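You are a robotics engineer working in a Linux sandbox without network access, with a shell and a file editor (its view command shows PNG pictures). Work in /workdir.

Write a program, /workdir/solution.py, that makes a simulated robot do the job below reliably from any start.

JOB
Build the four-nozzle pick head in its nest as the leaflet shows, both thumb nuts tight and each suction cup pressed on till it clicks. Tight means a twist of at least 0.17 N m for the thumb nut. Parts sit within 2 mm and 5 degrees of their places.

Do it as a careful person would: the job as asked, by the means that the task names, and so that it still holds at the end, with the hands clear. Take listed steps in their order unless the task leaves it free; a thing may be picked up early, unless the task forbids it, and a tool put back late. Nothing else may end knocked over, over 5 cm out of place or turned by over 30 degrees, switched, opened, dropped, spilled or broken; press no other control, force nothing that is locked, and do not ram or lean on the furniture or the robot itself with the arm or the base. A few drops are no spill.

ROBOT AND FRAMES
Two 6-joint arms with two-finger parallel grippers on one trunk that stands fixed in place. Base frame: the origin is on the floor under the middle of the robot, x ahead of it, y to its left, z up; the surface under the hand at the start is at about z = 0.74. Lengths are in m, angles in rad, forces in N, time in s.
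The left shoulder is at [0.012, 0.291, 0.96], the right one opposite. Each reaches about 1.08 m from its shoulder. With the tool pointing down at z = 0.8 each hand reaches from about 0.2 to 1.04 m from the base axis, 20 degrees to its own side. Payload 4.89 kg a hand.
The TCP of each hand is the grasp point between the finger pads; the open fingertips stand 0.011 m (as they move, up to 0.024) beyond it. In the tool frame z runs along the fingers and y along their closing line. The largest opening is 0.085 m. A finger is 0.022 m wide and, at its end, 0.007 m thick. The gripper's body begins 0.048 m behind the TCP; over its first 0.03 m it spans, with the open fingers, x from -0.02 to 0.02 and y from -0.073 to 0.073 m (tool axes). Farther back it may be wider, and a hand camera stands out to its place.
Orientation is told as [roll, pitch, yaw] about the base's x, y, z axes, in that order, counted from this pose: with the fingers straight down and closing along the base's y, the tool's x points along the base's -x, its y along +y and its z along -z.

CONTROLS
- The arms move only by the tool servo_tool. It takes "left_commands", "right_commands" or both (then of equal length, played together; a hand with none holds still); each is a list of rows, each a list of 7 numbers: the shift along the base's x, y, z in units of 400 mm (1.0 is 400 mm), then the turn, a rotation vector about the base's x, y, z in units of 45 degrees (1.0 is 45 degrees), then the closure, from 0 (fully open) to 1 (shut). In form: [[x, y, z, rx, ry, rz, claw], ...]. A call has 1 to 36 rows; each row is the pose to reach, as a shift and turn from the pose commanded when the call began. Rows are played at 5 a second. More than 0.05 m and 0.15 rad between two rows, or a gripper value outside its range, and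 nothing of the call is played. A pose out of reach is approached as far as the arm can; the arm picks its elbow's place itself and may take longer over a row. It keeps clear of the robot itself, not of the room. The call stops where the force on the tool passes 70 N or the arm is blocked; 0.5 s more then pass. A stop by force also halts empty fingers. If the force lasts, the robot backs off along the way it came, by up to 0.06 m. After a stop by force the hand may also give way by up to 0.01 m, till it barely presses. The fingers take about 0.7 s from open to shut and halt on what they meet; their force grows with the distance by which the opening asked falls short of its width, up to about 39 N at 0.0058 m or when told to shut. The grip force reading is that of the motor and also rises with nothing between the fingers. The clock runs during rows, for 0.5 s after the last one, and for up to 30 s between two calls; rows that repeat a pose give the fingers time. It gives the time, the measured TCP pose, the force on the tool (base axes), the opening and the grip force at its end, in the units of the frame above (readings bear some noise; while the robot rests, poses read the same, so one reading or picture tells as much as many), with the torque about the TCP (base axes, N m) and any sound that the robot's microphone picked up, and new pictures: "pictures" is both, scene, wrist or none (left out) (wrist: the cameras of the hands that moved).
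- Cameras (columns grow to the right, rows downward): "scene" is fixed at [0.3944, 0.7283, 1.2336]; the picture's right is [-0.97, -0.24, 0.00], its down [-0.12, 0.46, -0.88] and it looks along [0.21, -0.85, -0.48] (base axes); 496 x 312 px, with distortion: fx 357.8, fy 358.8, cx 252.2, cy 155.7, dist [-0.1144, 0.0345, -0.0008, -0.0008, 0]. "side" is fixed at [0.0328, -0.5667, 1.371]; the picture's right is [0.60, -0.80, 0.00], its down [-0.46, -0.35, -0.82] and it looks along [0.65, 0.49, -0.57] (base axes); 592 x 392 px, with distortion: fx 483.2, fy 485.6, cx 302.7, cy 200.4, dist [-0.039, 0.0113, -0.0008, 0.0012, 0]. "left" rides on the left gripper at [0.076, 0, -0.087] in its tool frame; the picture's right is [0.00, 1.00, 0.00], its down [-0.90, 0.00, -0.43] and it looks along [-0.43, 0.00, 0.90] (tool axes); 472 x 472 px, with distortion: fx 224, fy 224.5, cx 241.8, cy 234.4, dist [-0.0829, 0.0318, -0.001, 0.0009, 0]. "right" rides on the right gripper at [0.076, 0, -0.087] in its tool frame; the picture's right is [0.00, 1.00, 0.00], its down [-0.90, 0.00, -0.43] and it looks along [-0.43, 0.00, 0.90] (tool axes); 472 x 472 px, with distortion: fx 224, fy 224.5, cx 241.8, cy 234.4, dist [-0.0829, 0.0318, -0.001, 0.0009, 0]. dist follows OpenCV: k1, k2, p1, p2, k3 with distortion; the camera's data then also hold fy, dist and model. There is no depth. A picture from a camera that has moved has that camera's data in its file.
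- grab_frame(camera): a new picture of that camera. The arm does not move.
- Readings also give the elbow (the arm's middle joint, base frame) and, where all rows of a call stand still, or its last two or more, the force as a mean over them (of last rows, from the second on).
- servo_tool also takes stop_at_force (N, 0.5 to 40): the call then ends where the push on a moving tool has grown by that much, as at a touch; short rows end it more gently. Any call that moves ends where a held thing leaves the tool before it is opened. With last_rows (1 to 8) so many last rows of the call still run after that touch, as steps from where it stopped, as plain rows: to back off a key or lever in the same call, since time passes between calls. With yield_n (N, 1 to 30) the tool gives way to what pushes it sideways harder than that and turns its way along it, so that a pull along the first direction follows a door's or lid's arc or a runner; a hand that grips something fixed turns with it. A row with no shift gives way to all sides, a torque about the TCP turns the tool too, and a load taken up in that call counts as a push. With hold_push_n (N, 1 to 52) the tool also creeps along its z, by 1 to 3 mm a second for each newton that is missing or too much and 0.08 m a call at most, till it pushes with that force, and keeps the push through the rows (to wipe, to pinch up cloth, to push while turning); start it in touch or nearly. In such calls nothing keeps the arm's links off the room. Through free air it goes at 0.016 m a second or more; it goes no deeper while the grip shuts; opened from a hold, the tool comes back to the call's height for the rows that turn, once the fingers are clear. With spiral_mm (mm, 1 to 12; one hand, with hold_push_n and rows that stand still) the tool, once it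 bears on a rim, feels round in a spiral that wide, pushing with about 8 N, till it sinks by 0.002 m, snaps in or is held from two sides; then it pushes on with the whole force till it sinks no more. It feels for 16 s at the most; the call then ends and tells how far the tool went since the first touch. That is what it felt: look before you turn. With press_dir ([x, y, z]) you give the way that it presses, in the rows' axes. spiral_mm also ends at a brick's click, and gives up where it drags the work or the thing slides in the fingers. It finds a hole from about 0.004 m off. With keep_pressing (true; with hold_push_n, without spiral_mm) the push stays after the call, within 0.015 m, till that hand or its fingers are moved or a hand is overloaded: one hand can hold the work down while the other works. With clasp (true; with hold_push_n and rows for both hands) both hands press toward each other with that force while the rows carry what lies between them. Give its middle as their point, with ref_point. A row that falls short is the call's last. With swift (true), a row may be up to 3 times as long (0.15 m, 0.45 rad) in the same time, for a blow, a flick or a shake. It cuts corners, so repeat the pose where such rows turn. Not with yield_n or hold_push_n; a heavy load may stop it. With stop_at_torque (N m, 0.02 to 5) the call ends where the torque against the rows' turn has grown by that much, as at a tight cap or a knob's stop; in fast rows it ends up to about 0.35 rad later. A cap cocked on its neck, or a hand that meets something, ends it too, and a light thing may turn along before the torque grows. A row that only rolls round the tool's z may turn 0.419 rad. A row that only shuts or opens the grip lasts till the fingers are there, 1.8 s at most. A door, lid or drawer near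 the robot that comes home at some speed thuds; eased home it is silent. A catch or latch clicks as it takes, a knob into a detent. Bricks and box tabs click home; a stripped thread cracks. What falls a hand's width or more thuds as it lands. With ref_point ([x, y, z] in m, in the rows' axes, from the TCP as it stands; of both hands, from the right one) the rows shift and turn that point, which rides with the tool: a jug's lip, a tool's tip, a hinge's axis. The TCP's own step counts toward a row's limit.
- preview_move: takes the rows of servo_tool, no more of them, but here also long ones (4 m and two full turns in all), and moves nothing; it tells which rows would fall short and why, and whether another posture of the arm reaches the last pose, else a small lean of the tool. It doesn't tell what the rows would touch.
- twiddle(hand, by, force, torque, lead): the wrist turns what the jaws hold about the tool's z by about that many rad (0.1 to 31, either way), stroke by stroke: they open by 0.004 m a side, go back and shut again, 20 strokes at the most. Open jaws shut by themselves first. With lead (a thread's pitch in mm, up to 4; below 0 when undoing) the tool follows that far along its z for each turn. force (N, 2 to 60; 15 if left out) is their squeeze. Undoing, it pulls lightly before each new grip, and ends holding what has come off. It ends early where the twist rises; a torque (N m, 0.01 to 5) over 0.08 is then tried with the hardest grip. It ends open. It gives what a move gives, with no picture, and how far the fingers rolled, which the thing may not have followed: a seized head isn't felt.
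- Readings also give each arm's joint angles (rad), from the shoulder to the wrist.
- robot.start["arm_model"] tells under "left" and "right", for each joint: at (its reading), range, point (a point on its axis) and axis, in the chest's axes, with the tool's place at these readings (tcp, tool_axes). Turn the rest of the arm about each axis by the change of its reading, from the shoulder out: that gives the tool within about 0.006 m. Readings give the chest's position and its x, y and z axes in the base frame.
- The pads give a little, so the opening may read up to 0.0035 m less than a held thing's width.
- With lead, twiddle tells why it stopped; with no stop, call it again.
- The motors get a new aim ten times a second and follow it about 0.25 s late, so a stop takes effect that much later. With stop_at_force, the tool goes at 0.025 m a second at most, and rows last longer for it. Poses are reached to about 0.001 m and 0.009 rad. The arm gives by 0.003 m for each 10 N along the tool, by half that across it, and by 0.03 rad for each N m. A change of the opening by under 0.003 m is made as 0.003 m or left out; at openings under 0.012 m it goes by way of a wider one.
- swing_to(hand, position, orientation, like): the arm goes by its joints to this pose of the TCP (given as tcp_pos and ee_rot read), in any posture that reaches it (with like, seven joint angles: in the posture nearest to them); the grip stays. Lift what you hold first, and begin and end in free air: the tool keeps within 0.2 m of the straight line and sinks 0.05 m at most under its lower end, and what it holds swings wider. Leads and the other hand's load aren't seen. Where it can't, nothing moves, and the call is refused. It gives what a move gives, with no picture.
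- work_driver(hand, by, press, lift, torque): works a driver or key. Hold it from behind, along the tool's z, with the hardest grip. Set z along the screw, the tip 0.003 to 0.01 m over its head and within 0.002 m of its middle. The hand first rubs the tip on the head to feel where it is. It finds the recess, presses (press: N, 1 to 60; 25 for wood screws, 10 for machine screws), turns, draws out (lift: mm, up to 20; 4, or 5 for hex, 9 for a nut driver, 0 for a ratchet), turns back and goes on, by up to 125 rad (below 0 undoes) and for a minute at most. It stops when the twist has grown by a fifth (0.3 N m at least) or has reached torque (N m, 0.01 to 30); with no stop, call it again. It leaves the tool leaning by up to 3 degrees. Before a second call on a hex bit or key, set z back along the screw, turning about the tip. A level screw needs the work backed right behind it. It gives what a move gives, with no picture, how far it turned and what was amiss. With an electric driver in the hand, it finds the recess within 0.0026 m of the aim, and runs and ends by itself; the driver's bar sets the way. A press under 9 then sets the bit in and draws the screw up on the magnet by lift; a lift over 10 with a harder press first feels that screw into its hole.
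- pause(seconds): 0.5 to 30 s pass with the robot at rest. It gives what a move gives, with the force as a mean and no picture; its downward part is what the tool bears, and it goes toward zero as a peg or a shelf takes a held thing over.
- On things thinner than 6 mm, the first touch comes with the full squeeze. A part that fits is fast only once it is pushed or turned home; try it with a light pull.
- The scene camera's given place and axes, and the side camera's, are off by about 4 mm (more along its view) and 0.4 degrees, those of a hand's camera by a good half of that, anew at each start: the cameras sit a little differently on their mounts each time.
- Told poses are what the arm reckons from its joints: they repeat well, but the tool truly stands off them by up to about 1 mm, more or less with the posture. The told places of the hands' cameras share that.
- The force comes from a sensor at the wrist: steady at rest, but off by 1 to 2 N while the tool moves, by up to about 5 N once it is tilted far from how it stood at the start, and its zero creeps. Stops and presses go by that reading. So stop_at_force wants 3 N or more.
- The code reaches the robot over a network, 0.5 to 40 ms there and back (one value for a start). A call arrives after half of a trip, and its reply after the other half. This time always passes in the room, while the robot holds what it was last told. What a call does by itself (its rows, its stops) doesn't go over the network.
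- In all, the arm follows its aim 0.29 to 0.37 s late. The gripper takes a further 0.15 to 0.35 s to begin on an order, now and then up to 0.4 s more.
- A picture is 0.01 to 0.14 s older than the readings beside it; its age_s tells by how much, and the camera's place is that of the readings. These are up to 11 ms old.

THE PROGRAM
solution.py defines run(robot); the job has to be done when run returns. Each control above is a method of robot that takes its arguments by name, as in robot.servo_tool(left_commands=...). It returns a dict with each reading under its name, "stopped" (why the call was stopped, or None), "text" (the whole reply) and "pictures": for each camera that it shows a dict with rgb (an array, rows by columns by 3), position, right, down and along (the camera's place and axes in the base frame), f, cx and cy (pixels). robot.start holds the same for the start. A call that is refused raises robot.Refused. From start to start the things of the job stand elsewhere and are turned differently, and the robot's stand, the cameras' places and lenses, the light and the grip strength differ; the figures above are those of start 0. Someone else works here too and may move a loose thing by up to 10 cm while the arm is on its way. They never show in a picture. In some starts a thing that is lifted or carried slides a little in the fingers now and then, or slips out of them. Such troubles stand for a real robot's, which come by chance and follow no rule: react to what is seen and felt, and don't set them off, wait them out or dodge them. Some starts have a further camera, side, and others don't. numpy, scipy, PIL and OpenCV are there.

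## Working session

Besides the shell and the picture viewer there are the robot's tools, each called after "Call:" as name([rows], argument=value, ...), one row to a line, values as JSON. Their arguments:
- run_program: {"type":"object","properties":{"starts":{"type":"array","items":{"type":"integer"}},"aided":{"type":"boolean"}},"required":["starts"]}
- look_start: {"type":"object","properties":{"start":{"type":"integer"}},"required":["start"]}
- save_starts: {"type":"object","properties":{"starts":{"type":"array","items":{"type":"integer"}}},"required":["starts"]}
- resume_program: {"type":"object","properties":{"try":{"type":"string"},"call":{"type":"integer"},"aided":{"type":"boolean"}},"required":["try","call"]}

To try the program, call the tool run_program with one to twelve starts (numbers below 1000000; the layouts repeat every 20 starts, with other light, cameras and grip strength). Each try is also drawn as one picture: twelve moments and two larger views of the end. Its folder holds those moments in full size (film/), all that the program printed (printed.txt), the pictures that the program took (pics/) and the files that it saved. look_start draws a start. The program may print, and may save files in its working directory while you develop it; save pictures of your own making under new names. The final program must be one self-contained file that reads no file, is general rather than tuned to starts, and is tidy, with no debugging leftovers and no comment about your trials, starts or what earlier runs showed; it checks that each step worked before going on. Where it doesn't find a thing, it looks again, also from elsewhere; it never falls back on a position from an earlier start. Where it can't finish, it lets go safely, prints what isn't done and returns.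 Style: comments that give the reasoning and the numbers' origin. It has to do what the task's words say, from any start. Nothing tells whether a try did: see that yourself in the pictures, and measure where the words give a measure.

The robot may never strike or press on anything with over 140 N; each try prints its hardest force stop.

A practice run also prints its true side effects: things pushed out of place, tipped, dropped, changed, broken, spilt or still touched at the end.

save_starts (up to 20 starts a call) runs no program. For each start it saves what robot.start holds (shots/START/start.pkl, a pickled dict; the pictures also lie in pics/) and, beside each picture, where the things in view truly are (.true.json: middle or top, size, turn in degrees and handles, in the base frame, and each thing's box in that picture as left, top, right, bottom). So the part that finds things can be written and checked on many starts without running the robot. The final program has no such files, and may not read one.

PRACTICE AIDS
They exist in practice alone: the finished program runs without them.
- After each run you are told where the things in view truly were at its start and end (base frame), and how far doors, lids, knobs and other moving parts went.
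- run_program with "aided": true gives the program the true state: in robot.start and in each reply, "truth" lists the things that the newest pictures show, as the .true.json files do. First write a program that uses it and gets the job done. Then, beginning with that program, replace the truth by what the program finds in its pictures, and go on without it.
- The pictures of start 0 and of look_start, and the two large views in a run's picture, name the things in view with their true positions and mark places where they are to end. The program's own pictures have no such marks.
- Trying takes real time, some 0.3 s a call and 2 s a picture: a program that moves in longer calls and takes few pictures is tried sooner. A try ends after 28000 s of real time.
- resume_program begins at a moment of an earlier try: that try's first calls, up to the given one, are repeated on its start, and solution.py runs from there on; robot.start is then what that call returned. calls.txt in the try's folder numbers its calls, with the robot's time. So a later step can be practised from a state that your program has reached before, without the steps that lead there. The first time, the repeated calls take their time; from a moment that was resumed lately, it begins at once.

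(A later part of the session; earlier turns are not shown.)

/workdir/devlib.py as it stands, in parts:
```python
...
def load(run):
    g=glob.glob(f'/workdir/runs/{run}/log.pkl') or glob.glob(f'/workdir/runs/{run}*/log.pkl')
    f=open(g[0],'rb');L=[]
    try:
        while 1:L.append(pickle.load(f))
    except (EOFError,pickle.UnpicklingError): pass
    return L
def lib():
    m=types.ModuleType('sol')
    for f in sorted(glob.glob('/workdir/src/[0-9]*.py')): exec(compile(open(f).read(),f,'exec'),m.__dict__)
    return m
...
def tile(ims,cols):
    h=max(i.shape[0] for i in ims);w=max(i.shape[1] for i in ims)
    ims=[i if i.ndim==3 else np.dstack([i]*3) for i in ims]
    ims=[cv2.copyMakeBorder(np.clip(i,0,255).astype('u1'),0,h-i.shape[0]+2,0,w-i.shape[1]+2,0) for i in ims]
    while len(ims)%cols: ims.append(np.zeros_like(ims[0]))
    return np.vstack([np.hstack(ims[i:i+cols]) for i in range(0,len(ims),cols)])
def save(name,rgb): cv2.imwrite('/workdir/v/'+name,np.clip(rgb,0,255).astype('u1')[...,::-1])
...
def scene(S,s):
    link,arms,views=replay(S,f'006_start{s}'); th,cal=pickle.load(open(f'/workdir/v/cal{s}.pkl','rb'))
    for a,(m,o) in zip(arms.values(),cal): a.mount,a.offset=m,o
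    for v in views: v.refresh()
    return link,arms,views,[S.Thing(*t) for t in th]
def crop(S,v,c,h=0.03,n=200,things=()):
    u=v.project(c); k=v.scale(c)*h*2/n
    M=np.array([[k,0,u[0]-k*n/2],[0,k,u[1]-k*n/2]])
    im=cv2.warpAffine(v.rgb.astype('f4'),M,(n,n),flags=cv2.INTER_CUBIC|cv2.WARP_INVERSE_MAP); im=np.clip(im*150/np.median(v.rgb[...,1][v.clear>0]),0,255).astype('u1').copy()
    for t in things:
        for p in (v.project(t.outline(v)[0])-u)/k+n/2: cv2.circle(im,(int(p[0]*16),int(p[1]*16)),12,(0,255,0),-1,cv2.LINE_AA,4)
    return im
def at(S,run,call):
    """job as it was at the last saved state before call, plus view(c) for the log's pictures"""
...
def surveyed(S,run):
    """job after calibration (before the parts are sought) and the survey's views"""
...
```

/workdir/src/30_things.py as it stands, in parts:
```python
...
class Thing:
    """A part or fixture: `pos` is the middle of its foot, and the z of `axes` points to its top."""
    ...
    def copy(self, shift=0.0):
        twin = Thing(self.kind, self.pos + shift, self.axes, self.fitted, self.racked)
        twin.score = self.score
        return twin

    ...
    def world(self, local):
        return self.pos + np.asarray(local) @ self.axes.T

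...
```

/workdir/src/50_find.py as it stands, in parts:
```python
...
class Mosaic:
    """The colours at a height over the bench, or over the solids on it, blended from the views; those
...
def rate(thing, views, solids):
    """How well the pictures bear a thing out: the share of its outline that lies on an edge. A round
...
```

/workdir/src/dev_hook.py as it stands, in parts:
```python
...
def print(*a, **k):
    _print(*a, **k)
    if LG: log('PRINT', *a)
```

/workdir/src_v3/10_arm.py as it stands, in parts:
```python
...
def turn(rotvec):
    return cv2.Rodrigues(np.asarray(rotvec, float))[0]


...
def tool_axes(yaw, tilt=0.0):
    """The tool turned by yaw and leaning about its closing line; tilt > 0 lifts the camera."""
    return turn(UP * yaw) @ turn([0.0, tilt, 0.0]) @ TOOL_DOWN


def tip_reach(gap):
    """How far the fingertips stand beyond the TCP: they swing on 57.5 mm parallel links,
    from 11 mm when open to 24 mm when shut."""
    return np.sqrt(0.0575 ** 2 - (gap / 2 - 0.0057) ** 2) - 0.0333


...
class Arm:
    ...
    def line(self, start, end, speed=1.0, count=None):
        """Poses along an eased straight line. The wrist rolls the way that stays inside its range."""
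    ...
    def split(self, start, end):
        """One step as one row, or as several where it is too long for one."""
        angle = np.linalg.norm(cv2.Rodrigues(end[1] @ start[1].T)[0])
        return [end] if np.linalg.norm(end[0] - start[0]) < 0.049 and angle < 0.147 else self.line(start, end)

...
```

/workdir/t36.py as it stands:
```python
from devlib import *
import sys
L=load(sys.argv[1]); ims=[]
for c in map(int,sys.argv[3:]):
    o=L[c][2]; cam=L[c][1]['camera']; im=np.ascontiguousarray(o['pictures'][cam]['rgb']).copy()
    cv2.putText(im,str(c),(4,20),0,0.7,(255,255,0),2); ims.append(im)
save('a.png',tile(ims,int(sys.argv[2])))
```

```bash
cd /workdir && cat > t37.py <<'E'
from devlib import *
S=lib(); ims=[]
for run,c,felt in (('019_start2005',128,5.5),('019_start2005',205,15.4),('019_start2005',211,2.5),('019_start2005',493,-12),('019_start2014',141,1.5),('019_start2014',181,5.8)):
    job,views,L=at(S,run,c); v=views(c,c)[0]
    tip=S.tip_reach(.008); load0=S.Thing('shaft',S.UP*(tip+.048),np.diag([1,-1,-1.])); pivot=S.UP*(tip-.008)
    def mk(lean,s,y=0):
        r=S.turn([0,lean,0]); p=pivot+r@(load0.pos+S.UP*s-pivot)+[0,y,0]
        return S.Thing('shaft',v.tool_pos+v.tool_axes@p,v.tool_axes@r@load0.axes)
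    leans=np.radians(np.arange(-14,14.1,1)); ss=np.arange(-6,12.1,2)/1000
    M=np.array([[S.rate(mk(l,s),[v],np.zeros((0,7))) for l in leans] for s in ss])
    print(run,c,felt); print((M*100).round().astype(int))
    i,j=np.unravel_index(M.argmax(),M.shape); b=mk(leans[j],ss[i]); print(np.degrees(leans[j]),ss[i])
    m=mk(0,0).middle
    ims+=[crop(S,v,m,.03,400),crop(S,v,m,.03,400,[b])]
    del L
save('a.png',tile(ims,4))
E
python3 t37.py
```

```text
019_start2005 128 5.5
[[61 30 45 56 46 62 60 46 59 55 52 50 57 76 59 51 50 41 49 55 49 50 54 57 58 53 59 59 59]
 [40 39 56 52 65 61 57 59 52 46 51 59 69 59 42 51 44 49 53 49 48 52 61 57 54 66 58 56 55]
 [40 54 50 60 75 58 54 50 47 49 62 70 55 45 47 47 47 48 46 46 57 62 60 63 60 57 55 50 50]
 [41 53 50 66 62 47 59 52 50 59 68 53 49 48 43 42 46 48 54 62 65 58 66 57 53 53 49 52 57]
 [58 57 77 78 59 59 55 55 57 61 57 45 41 46 44 44 49 56 68 66 57 62 52 54 53 47 54 55 46]
 [52 55 70 54 46 54 47 47 54 61 48 45 45 48 51 55 60 72 63 55 60 55 53 53 50 56 55 46 44]
 [63 82 72 62 65 54 49 55 69 55 45 51 50 50 56 59 66 65 53 58 53 55 46 50 55 52 42 37 41]
 [67 73 52 54 58 47 47 64 56 41 49 45 51 54 55 64 62 51 57 55 53 44 45 50 48 45 41 38 37]
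 [84 73 60 63 54 43 65 61 53 52 51 56 55 56 63 63 54 60 56 52 44 47 52 51 43 39 36 36 32]
 [71 53 54 50 37 50 56 46 42 45 48 52 54 57 65 52 62 56 48 45 49 57 48 40 42 35 29 34 36]]
-14.0 0.01
019_start2005 205 15.4
[[19  8 18 31 35 46 48 53 61 68 71 64 47 53 50 49 54 49 57 40 45 44 40 45 40 36 31 34 35]
 [13 17 31 38 43 50 51 63 66 76 68 48 58 54 55 55 54 49 52 50 46 43 37 39 37 39 39 40 36]
 [15 25 32 44 55 58 66 63 70 64 46 52 57 52 51 52 55 52 51 45 43 40 38 38 41 43 39 37 36]
 [20 24 36 49 58 57 66 60 61 54 53 56 53 59 55 53 56 50 38 41 37 37 39 41 44 46 39 39 41]
 [29 48 58 67 68 61 55 62 49 48 57 52 51 53 55 53 48 42 42 39 41 38 44 42 40 39 43 39 40]
 [30 48 61 60 61 51 54 57 63 56 58 58 61 57 54 49 46 48 45 41 39 42 41 41 42 44 47 44 45]
 [47 66 68 55 50 55 61 57 55 52 50 53 51 49 44 45 45 41 44 41 38 41 39 39 41 43 46 44 48]
 [49 56 50 45 45 62 47 55 51 55 56 51 54 45 47 45 43 45 41 41 41 36 36 41 45 45 43 40 39]
 [60 52 47 36 58 55 51 48 53 52 49 49 48 46 44 47 42 42 46 39 36 37 46 44 42 40 37 35 33]
 [53 42 43 53 63 52 52 55 57 55 50 53 53 58 52 48 46 52 44 48 43 46 44 39 42 37 35 31 31]]
-5.0 -0.004
019_start2005 211 2.5
[[32 32 37 46 48 52 46 49 60 51 38 30 37 42 45 33 35 35 27 21 21 24 26 20 19 20 21 25 11]
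 [27 39 42 52 50 49 49 57 59 37 35 40 37 39 32 30 34 28 20 22 26 21 23 21 19 20 17 18  9]
 [32 36 36 54 54 49 57 60 34 35 41 42 35 35 41 39 27 20 19 29 29 28 19 22 16 14 20 30 16]
 [47 40 33 58 48 48 58 38 31 41 35 36 35 36 31 26 20 22 29 27 22 16 16 20 18 30 33 33 25]
 [47 55 59 64 58 62 49 38 40 37 39 34 39 36 22 20 24 24 22 15 14 19 14 21 27 29 24 25 22]
 [39 56 54 51 56 57 40 39 37 40 42 47 41 32 27 25 32 25 22 20 22 21 23 32 29 26 26 26 25]
 [61 65 62 60 64 49 38 41 46 45 40 38 33 30 24 23 20 23 19 23 19 26 32 29 30 25 22 27 29]
 [51 56 47 58 49 30 37 41 40 34 36 33 23 20 20 20 19 20 21 17 25 23 27 24 27 34 27 24 37]
 [55 48 48 58 37 28 36 40 42 31 32 22 17 19 21 26 21 23 16 24 28 27 30 34 33 26 23 26 32]
 [55 43 58 50 27 45 36 38 36 37 32 20 21 27 27 24 23 19 24 31 34 33 34 33 26 25 33 36 32]]
-13.0 0.006
019_start2005 493 -12
[[18 24 39 43 30 49 57 41 36 36 28 32 44 48 55 53 52 50 51 55 53 55 64 69 64 60 68 69 59]
 [27 42 61 44 45 56 46 40 34 28 28 39 43 52 51 50 50 56 61 56 64 75 73 64 63 65 58 47 43]
 [26 52 41 30 56 54 40 36 32 38 42 51 54 54 51 47 50 61 57 68 76 69 60 59 58 46 42 38 44]
 [50 55 30 46 58 38 35 26 43 34 46 45 50 54 52 60 70 66 78 79 66 58 60 53 49 40 44 49 49]
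 [64 39 40 63 51 43 33 47 40 47 49 52 55 55 59 71 69 75 73 58 51 54 48 46 41 49 52 43 38]
 [57 40 67 66 43 48 48 51 44 46 50 49 54 64 77 69 70 69 50 52 54 47 45 47 51 54 43 32 30]
 [46 46 69 43 46 43 49 41 45 46 49 58 69 78 70 68 67 55 50 57 49 49 47 52 50 39 32 28 29]
 [37 61 53 38 44 46 39 40 48 50 60 71 79 67 63 66 54 52 59 52 53 46 53 48 37 34 30 38 40]
 [52 59 45 51 50 46 42 41 51 56 70 77 75 60 64 55 49 54 54 47 44 47 45 38 35 38 38 40 33]
 [46 53 39 45 39 39 39 43 53 66 74 76 58 58 59 47 59 57 53 50 51 49 42 41 39 42 37 29 29]]
5.0 0.0
019_start2014 141 1.5
[[33 37 37 36 35 37 37 50 47 64 74 79 79 75 58 49 48 38 32 32 27 33 35 34 24 32 33 33 28]
 [18 37 37 32 43 56 45 51 67 81 80 80 67 49 43 42 40 31 30 32 38 41 31 37 32 33 29 32 24]
 [48 36 32 32 48 35 40 60 84 85 82 67 47 42 42 34 35 29 34 39 47 35 32 35 33 28 34 26 30]
 [36 28 32 45 33 45 66 89 86 77 64 40 34 36 32 31 23 40 49 42 36 34 35 31 30 25 27 31 30]
 [30 22 50 30 36 58 81 82 75 61 36 34 33 34 32 32 45 55 46 33 32 34 29 35 26 25 34 24 25]
 [24 32 31 30 56 76 81 71 62 42 31 32 31 29 35 41 47 42 29 30 32 35 33 23 28 25 23 28 40]
 [46 43 43 57 77 89 77 64 53 34 35 38 36 40 40 46 43 34 31 40 31 33 27 29 29 29 36 39 47]
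 [36 33 48 69 77 74 63 56 33 32 34 37 36 36 47 45 36 34 33 31 32 24 28 32 26 39 48 49 48]
 [34 41 60 77 83 64 63 46 32 38 38 34 35 45 50 36 32 37 26 34 23 34 30 27 43 53 49 52 45]
 [23 48 66 70 57 59 49 34 33 34 41 34 40 49 38 35 31 27 32 27 28 29 25 46 47 47 49 39 43]]
-7.0 0.0
019_start2014 181 5.8
[[33 25 39 57 41 37 28 31 46 58 53 42 44 42 57 64 56 57 66 68 63 52 56 56 51 39 40 47 33]
 [29 38 55 41 49 36 33 53 59 53 49 47 44 59 66 60 66 73 53 55 45 51 51 42 38 41 43 32 36]
 [33 54 54 39 40 43 45 59 53 47 41 49 67 77 69 70 66 56 44 44 50 49 40 36 44 37 32 32 28]
 [50 56 42 39 41 44 54 55 50 42 52 71 82 71 67 63 51 44 42 50 51 40 41 42 40 41 34 32 33]
 [53 48 44 43 42 41 51 47 46 52 73 83 74 68 65 50 43 49 56 50 39 44 42 36 35 31 35 33 26]
 [69 50 56 55 41 57 54 48 56 69 85 76 65 66 49 43 42 53 49 37 42 38 31 34 28 31 27 23 32]
 [49 49 44 35 49 50 44 53 66 80 73 59 60 51 38 41 52 50 40 45 41 40 37 33 34 31 28 47 48]
 [44 53 40 47 48 44 51 64 77 76 56 58 53 47 39 49 51 40 47 44 32 34 32 36 27 30 41 47 35]
 [62 44 30 44 50 54 64 73 79 59 56 58 49 38 50 53 44 48 42 38 36 37 33 28 32 47 51 42 35]
 [62 44 42 51 59 65 69 80 70 52 60 57 42 46 56 45 36 41 35 35 27 30 29 34 49 42 42 39 36]]
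-4.0 0.004
```

View /workdir/v/a.png

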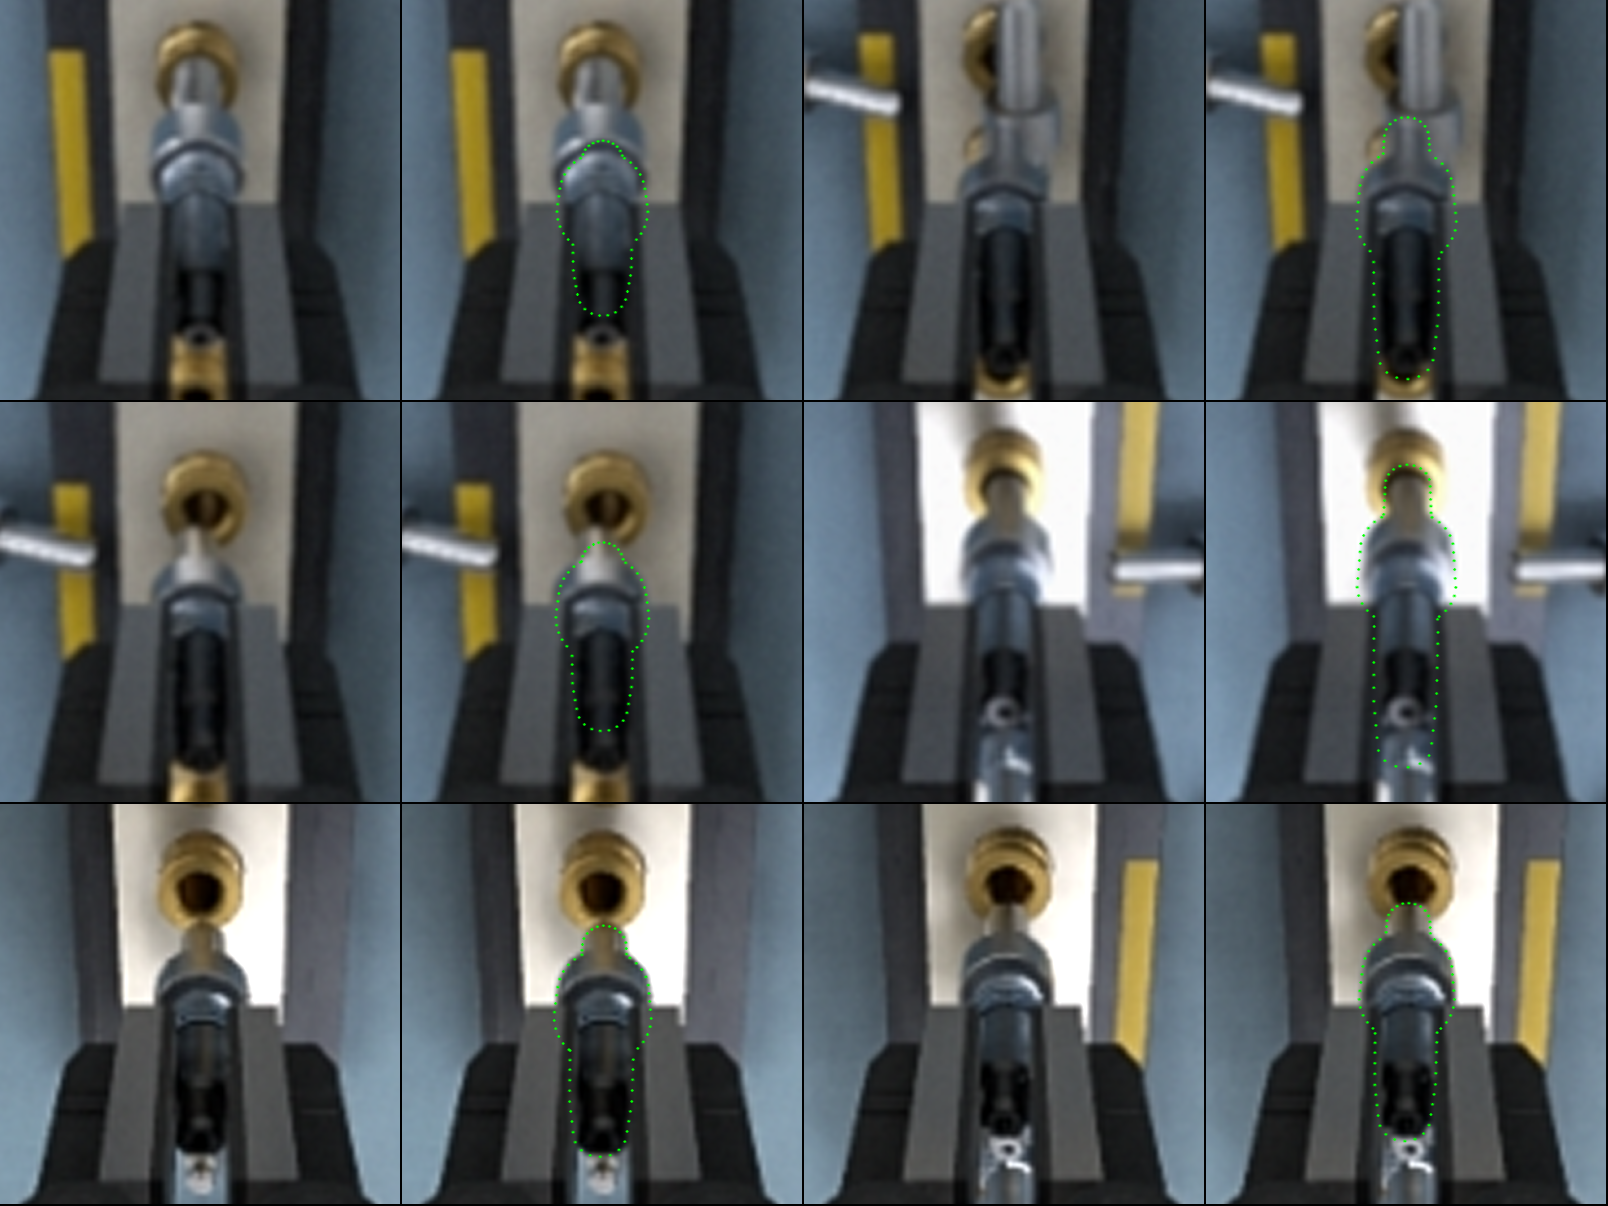

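```bash
cd /workdir; python3 - <<'E'
from devlib import *
L=load('019_start2005')
for i in list(range(396,407))+list(range(500,516)):
    n,kw,o=L[i]
    if 'clock' in o: print(i,n,np.array(o['right_tcp_pos']),o['right_ee_rot'],o['right_contact_force'],(o['stopped'] or '')[:80], [l for l in o['text'].split('\n') if 'heard' in l])
E
python3 t36.py 019_start2005 3 399 401 503 507 511 514
```

```text
396 servo_tool [ 0.9174 -0.6413  0.8429] [-0.002, 0.0, -1.114] [-0.2, 0.0, -0.7]  []
397 servo_tool [ 0.9177 -0.6414  0.8394] [0.0, -0.002, -1.114] [0.0, -0.8, 0.1]  []
399 servo_tool [ 0.9295 -0.58    0.8327] [-0.002, 0.007, 0.68] [-7.4, -2.3, 2.3]  []
400 servo_tool [ 0.9295 -0.58    0.8327] [-0.002, 0.007, 0.68] [-7.6, -2.6, 2.0]  []
402 servo_tool [ 0.9174 -0.6561  0.8391] [0.001, 0.0, -1.138] [0.0, -0.3, -0.6]  []
404 servo_tool [ 0.9287 -0.597   0.8428] [-0.004, 0.005, 0.661] [-13.4, -5.1, 5.8]  []
406 servo_tool [ 0.3633 -0.5571  0.9768] [0.0, -0.002, 0.0] [0.0, -0.2, -0.7]  []
501 servo_tool [ 0.9227 -0.6063  0.8379] [0.001, 0.003, -1.074] [-2.8, 1.6, 1.6]  []
502 servo_tool [ 0.9238 -0.6063  0.8376] [0.003, 0.003, -1.074] [-3.2, 2.0, 2.5]  []
504 servo_tool [ 0.9269 -0.5446  0.8258] [-0.019, -0.014, 0.7] [-41.8, 1.1, 23.7]  []
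505 servo_tool [ 0.9274 -0.5433  0.8273] [-0.019, -0.012, 0.696] [-19.9, 0.4, 8.8] stopped in row 1 (right hand): the force on the tool passed its limit at 87 N (t []
506 servo_tool [ 0.9261 -0.6067  0.8287] [0.014, 0.009, -1.061] [-2.6, 1.3, 1.7]  []
508 servo_tool [ 0.9281 -0.5455  0.8247] [-0.016, -0.014, 0.693] [-39.2, 1.1, 20.7]  []
509 servo_tool [ 0.9275 -0.543   0.8235] [-0.018, -0.01, 0.7] [-20.2, 0.5, 9.1] stopped in row 1 (right hand): the force on the tool passed its limit at 82 N (t []
510 servo_tool [ 0.9265 -0.6067  0.8302] [0.011, 0.012, -1.06] [-3.0, 2.0, 0.6]  []
512 servo_tool [ 0.9286 -0.5508  0.8203] [-0.007, 0.0, 0.695] [-28.7, -10.5, 13.2]  []
513 servo_tool [ 0.9338 -0.534   0.8209] [-0.005, -0.014, 0.731] [-44.0, 10.0, 26.5]  []
515 servo_tool [ 0.3675 -0.5636  0.9666] [0.008, 0.007, 0.017] [0.7, -0.7, -1.1]  []Traceback (most recent call last):
  File "/workdir/t36.py", line 5, in <module>
    o=L[c][2]; cam=L[c][1]['camera']; im=np.ascontiguousarray(o['pictures'][cam]['rgb']).copy()
                   ~~~~~~~^^^^^^^^^^
KeyError: 'camera'
```

View /workdir/v/a.png

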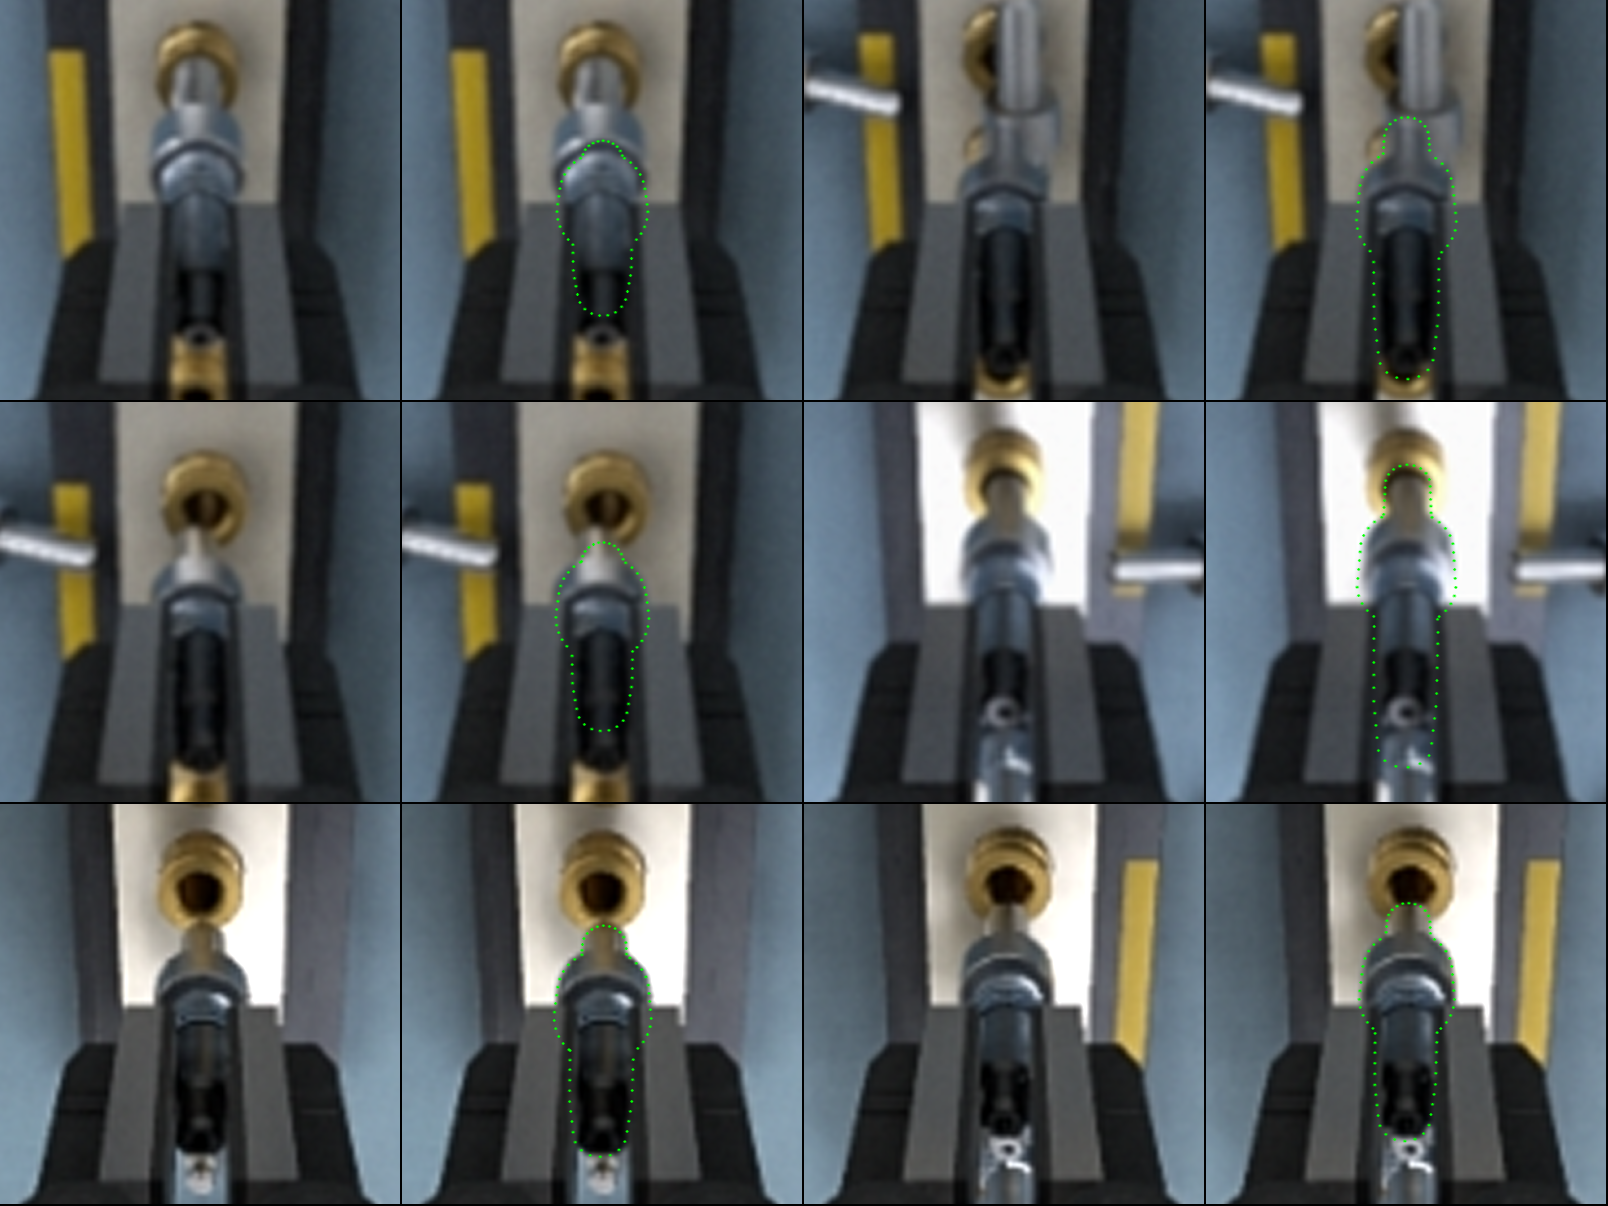

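```bash
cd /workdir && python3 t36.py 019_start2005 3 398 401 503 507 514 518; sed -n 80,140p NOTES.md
```

```text
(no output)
```

View /workdir/v/a.png

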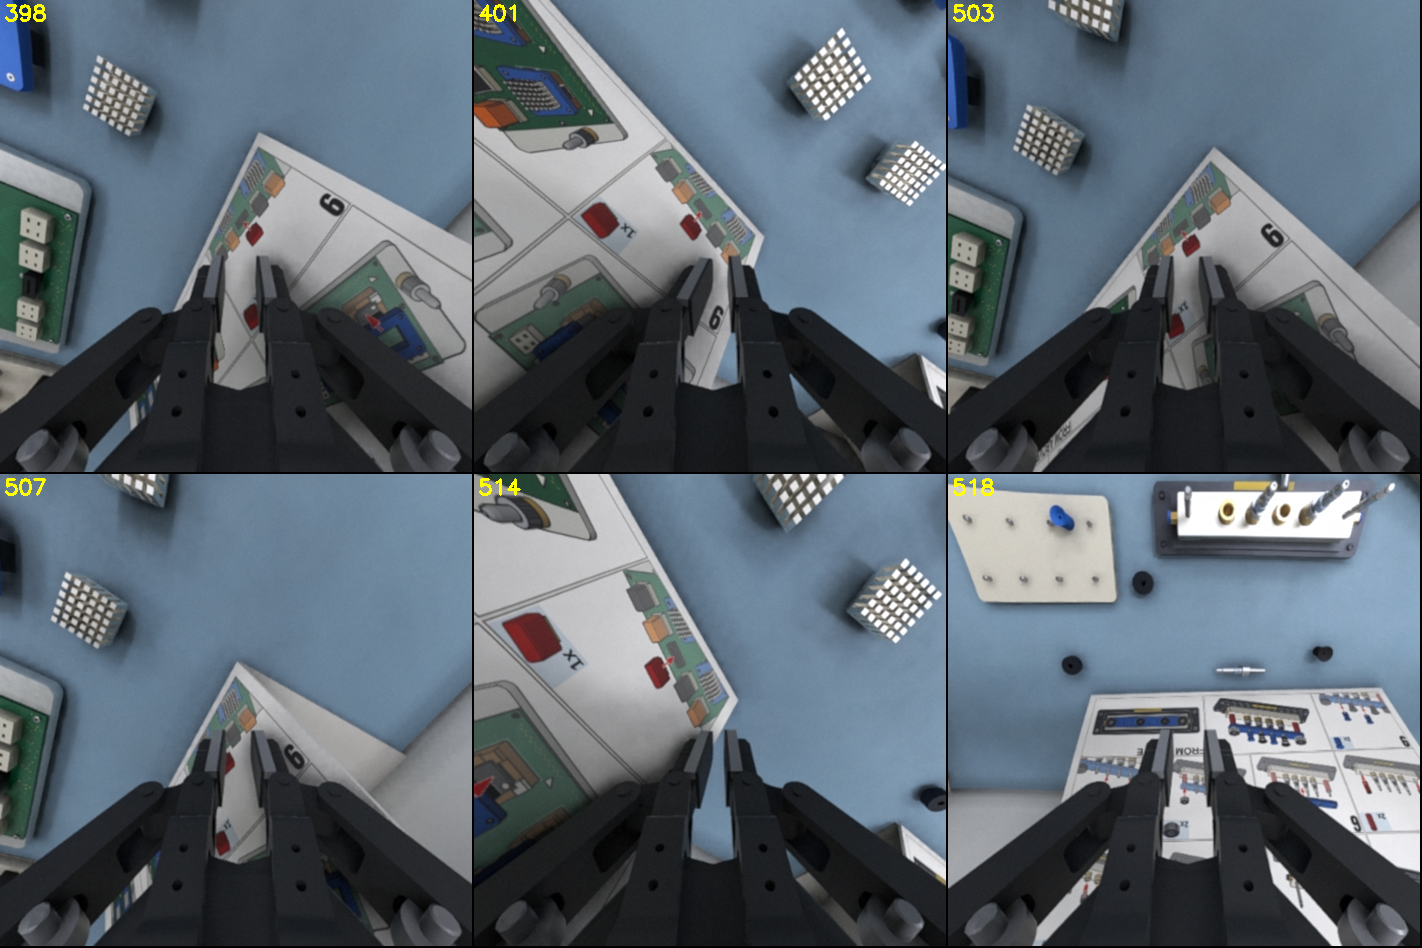

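```bash
cd /workdir && ls runs | tr '\n' ' '; ls cases | tr '\n' ' '; cat t15.py | head -30; cat > t38.py <<'E'
from devlib import *
import sys
S=lib(); ims=[]
for run in sys.argv[1:]:
    job,views=surveyed(S,run)
    m=S.Mosaic(views,0.003,(0.3,-0.9),(1.15,0.6))
    im=np.exp(np.dstack([m.logs[...,0]+m.logs[...,1]-.25,m.logs[...,0],m.logs[...,0]+m.logs[...,2]+.15]))*140*m.seen[...,None]
    im=np.clip(im,0,255).astype('u1').copy()
    lf=job.scene.leaflet; p=[((lf.world([x,0,0])[:2]-(0.3,-0.9))/S.CELL)[::-1].astype(int) for x in (-.212,.212)]
    cv2.line(im,tuple(map(int,p[0])),tuple(map(int,p[1])),(255,0,0),2)
    im=im[::-1,::-1].copy(); im=cv2.resize(im,None,fx=.7,fy=.7,interpolation=cv2.INTER_AREA); cv2.putText(im,run,(4,14),0,0.5,(255,255,0),1); ims.append(im)
save('a.png',tile(ims,3))
E
python3 t38.py 019_start103 019_start104 019_start106 019_start108 019_start1107 019_start1110 019_start1116 019_start2005 019_start2014 019_start2017 016_start1009 016_start1011
```

```text
002_start0 003_start0 004_start0 005_start0 006_start0 006_start1 006_start11 006_start14 006_start15 006_start16 006_start2 006_start3 006_start4 006_start5 006_start6 006_start8 007_start9 008_start9 009_start9 010_start9 011_start9 012_start9 013_start0 013_start1 013_start15 013_start9 014_start1009 014_start1011 014_start1012 014_start1017 014_start1018 014_start1019 014_start22 014_start27 014_start30 014_start33 014_start35 014_start36 015_start41 015_start44 015_start47 015_start52 015_start56 015_start57 015_start58 015_start65 016_start103 016_start104 016_start105 016_start106 016_start108 016_start1107 016_start1110 016_start1113 016_start1116 016_start114 017_start1116 018_start1110 019_start103 019_start104 019_start106 019_start108 019_start1107 019_start1110 019_start1116 019_start2005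 019_start2014 019_start2017 bar_41_139.pkl bar_44_142.pkl bar_47_142.pkl bar_52_142.pkl bar_56_142.pkl bar_57_139.pkl bar_58_130.pkl bar_65_143.pkl block_41_153.pkl block_44_156.pkl block_47_156.pkl block_52_156.pkl block_56_156.pkl block_58_144.pkl block_65_157.pkl bluecup_41_125.pkl bluecup_44_127.pkl bluecup_47_127.pkl bluecup_52_128.pkl bluecup_56_128.pkl bluecup_57_125.pkl bluecup_58_116.pkl bluecup_65_129.pkl nut_41_111.pkl nut_44_113.pkl nut_47_111.pkl nut_52_113.pkl nut_56_114.pkl nut_57_111.pkl nut_65_115.pkl shaft_41_055.pkl shaft_41_069.pkl shaft_41_083.pkl shaft_41_097.pkl shaft_44_055.pkl shaft_44_069.pkl shaft_44_083.pkl shaft_44_097.pkl shaft_47_055.pkl shaft_47_069.pkl shaft_47_083.pkl shaft_47_097.pkl shaft_52_055.pkl shaft_52_069.pkl shaft_52_083.pkl shaft_52_097.pkl shaft_56_055.pkl shaft_56_069.pkl shaft_56_083.pkl shaft_56_097.pkl shaft_57_055.pkl shaft_57_069.pkl shaft_57_083.pkl shaft_57_097.pkl shaft_58_055.pkl shaft_58_069.pkl shaft_58_083.pkl shaft_58_097.pkl shaft_65_055.pkl shaft_65_070.pkl shaft_65_084.pkl shaft_65_098.pkl # replays a run's log through the present code as far as the survey; reports memory and what it finds
from devlib import *
import sys,time,resource
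S=lib(); S.log=lambda *a:None
for run in sys.argv[1:]:
    t=time.process_time(); job=S.Builder(Rob(run)); job.survey(); n=job.scene.one('nest')
    print(run,'%.0fs %dMB'%(time.process_time()-t,resource.getrusage(0).ru_maxrss/1024),(n.pos[:2]*1000).round(1),len(job.scene.things),' '.join('%s%s%.2f'%(t.kind[:3],'~'*int(not t.upright),t.score) for t in job.scene.things if t.score<.7 or not t.round))Traceback (most recent call last):
  File "/workdir/t38.py", line 5, in <module>
    job,views=surveyed(S,run)
              ~~~~~~~~^^^^^^^
  File "/workdir/devlib.py", line 73, in surveyed
    S.log=lambda *a:None; job=S.Builder(Rob(run)); got=[]
                                        ~~~^^^^^
  File "/workdir/devlib.py", line 66, in __init__
    s.f=open(f'/workdir/runs/{run}/log.pkl','rb'); s.start=pickle.load(s.f)[2]
        ~~~~^^^^^^^^^^^^^^^^^^^^^^^^^^^^^^^^^^^^^
FileNotFoundError: [Errno 2] No such file or directory: '/workdir/runs/016_start1009/log.pkl'
```

View /workdir/v/a.png

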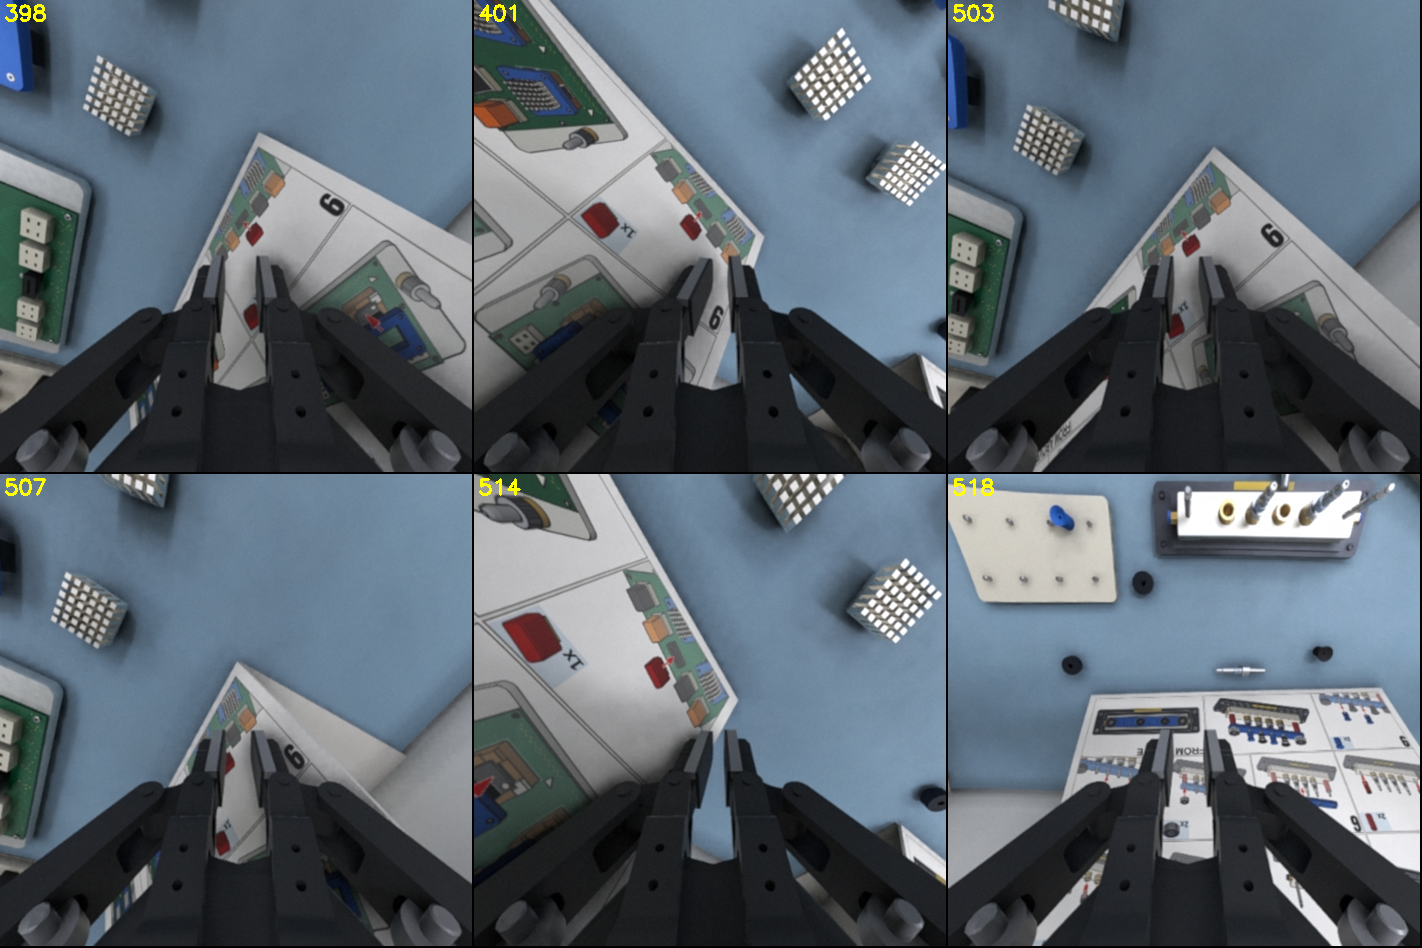

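```bash
cd /workdir && python3 t38.py 019_start103 019_start104 019_start106 019_start108 019_start1107 019_start1110 019_start1116 019_start2005 019_start2014 019_start2017 015_start41 015_start52 && echo ok
```

```text
ok
```

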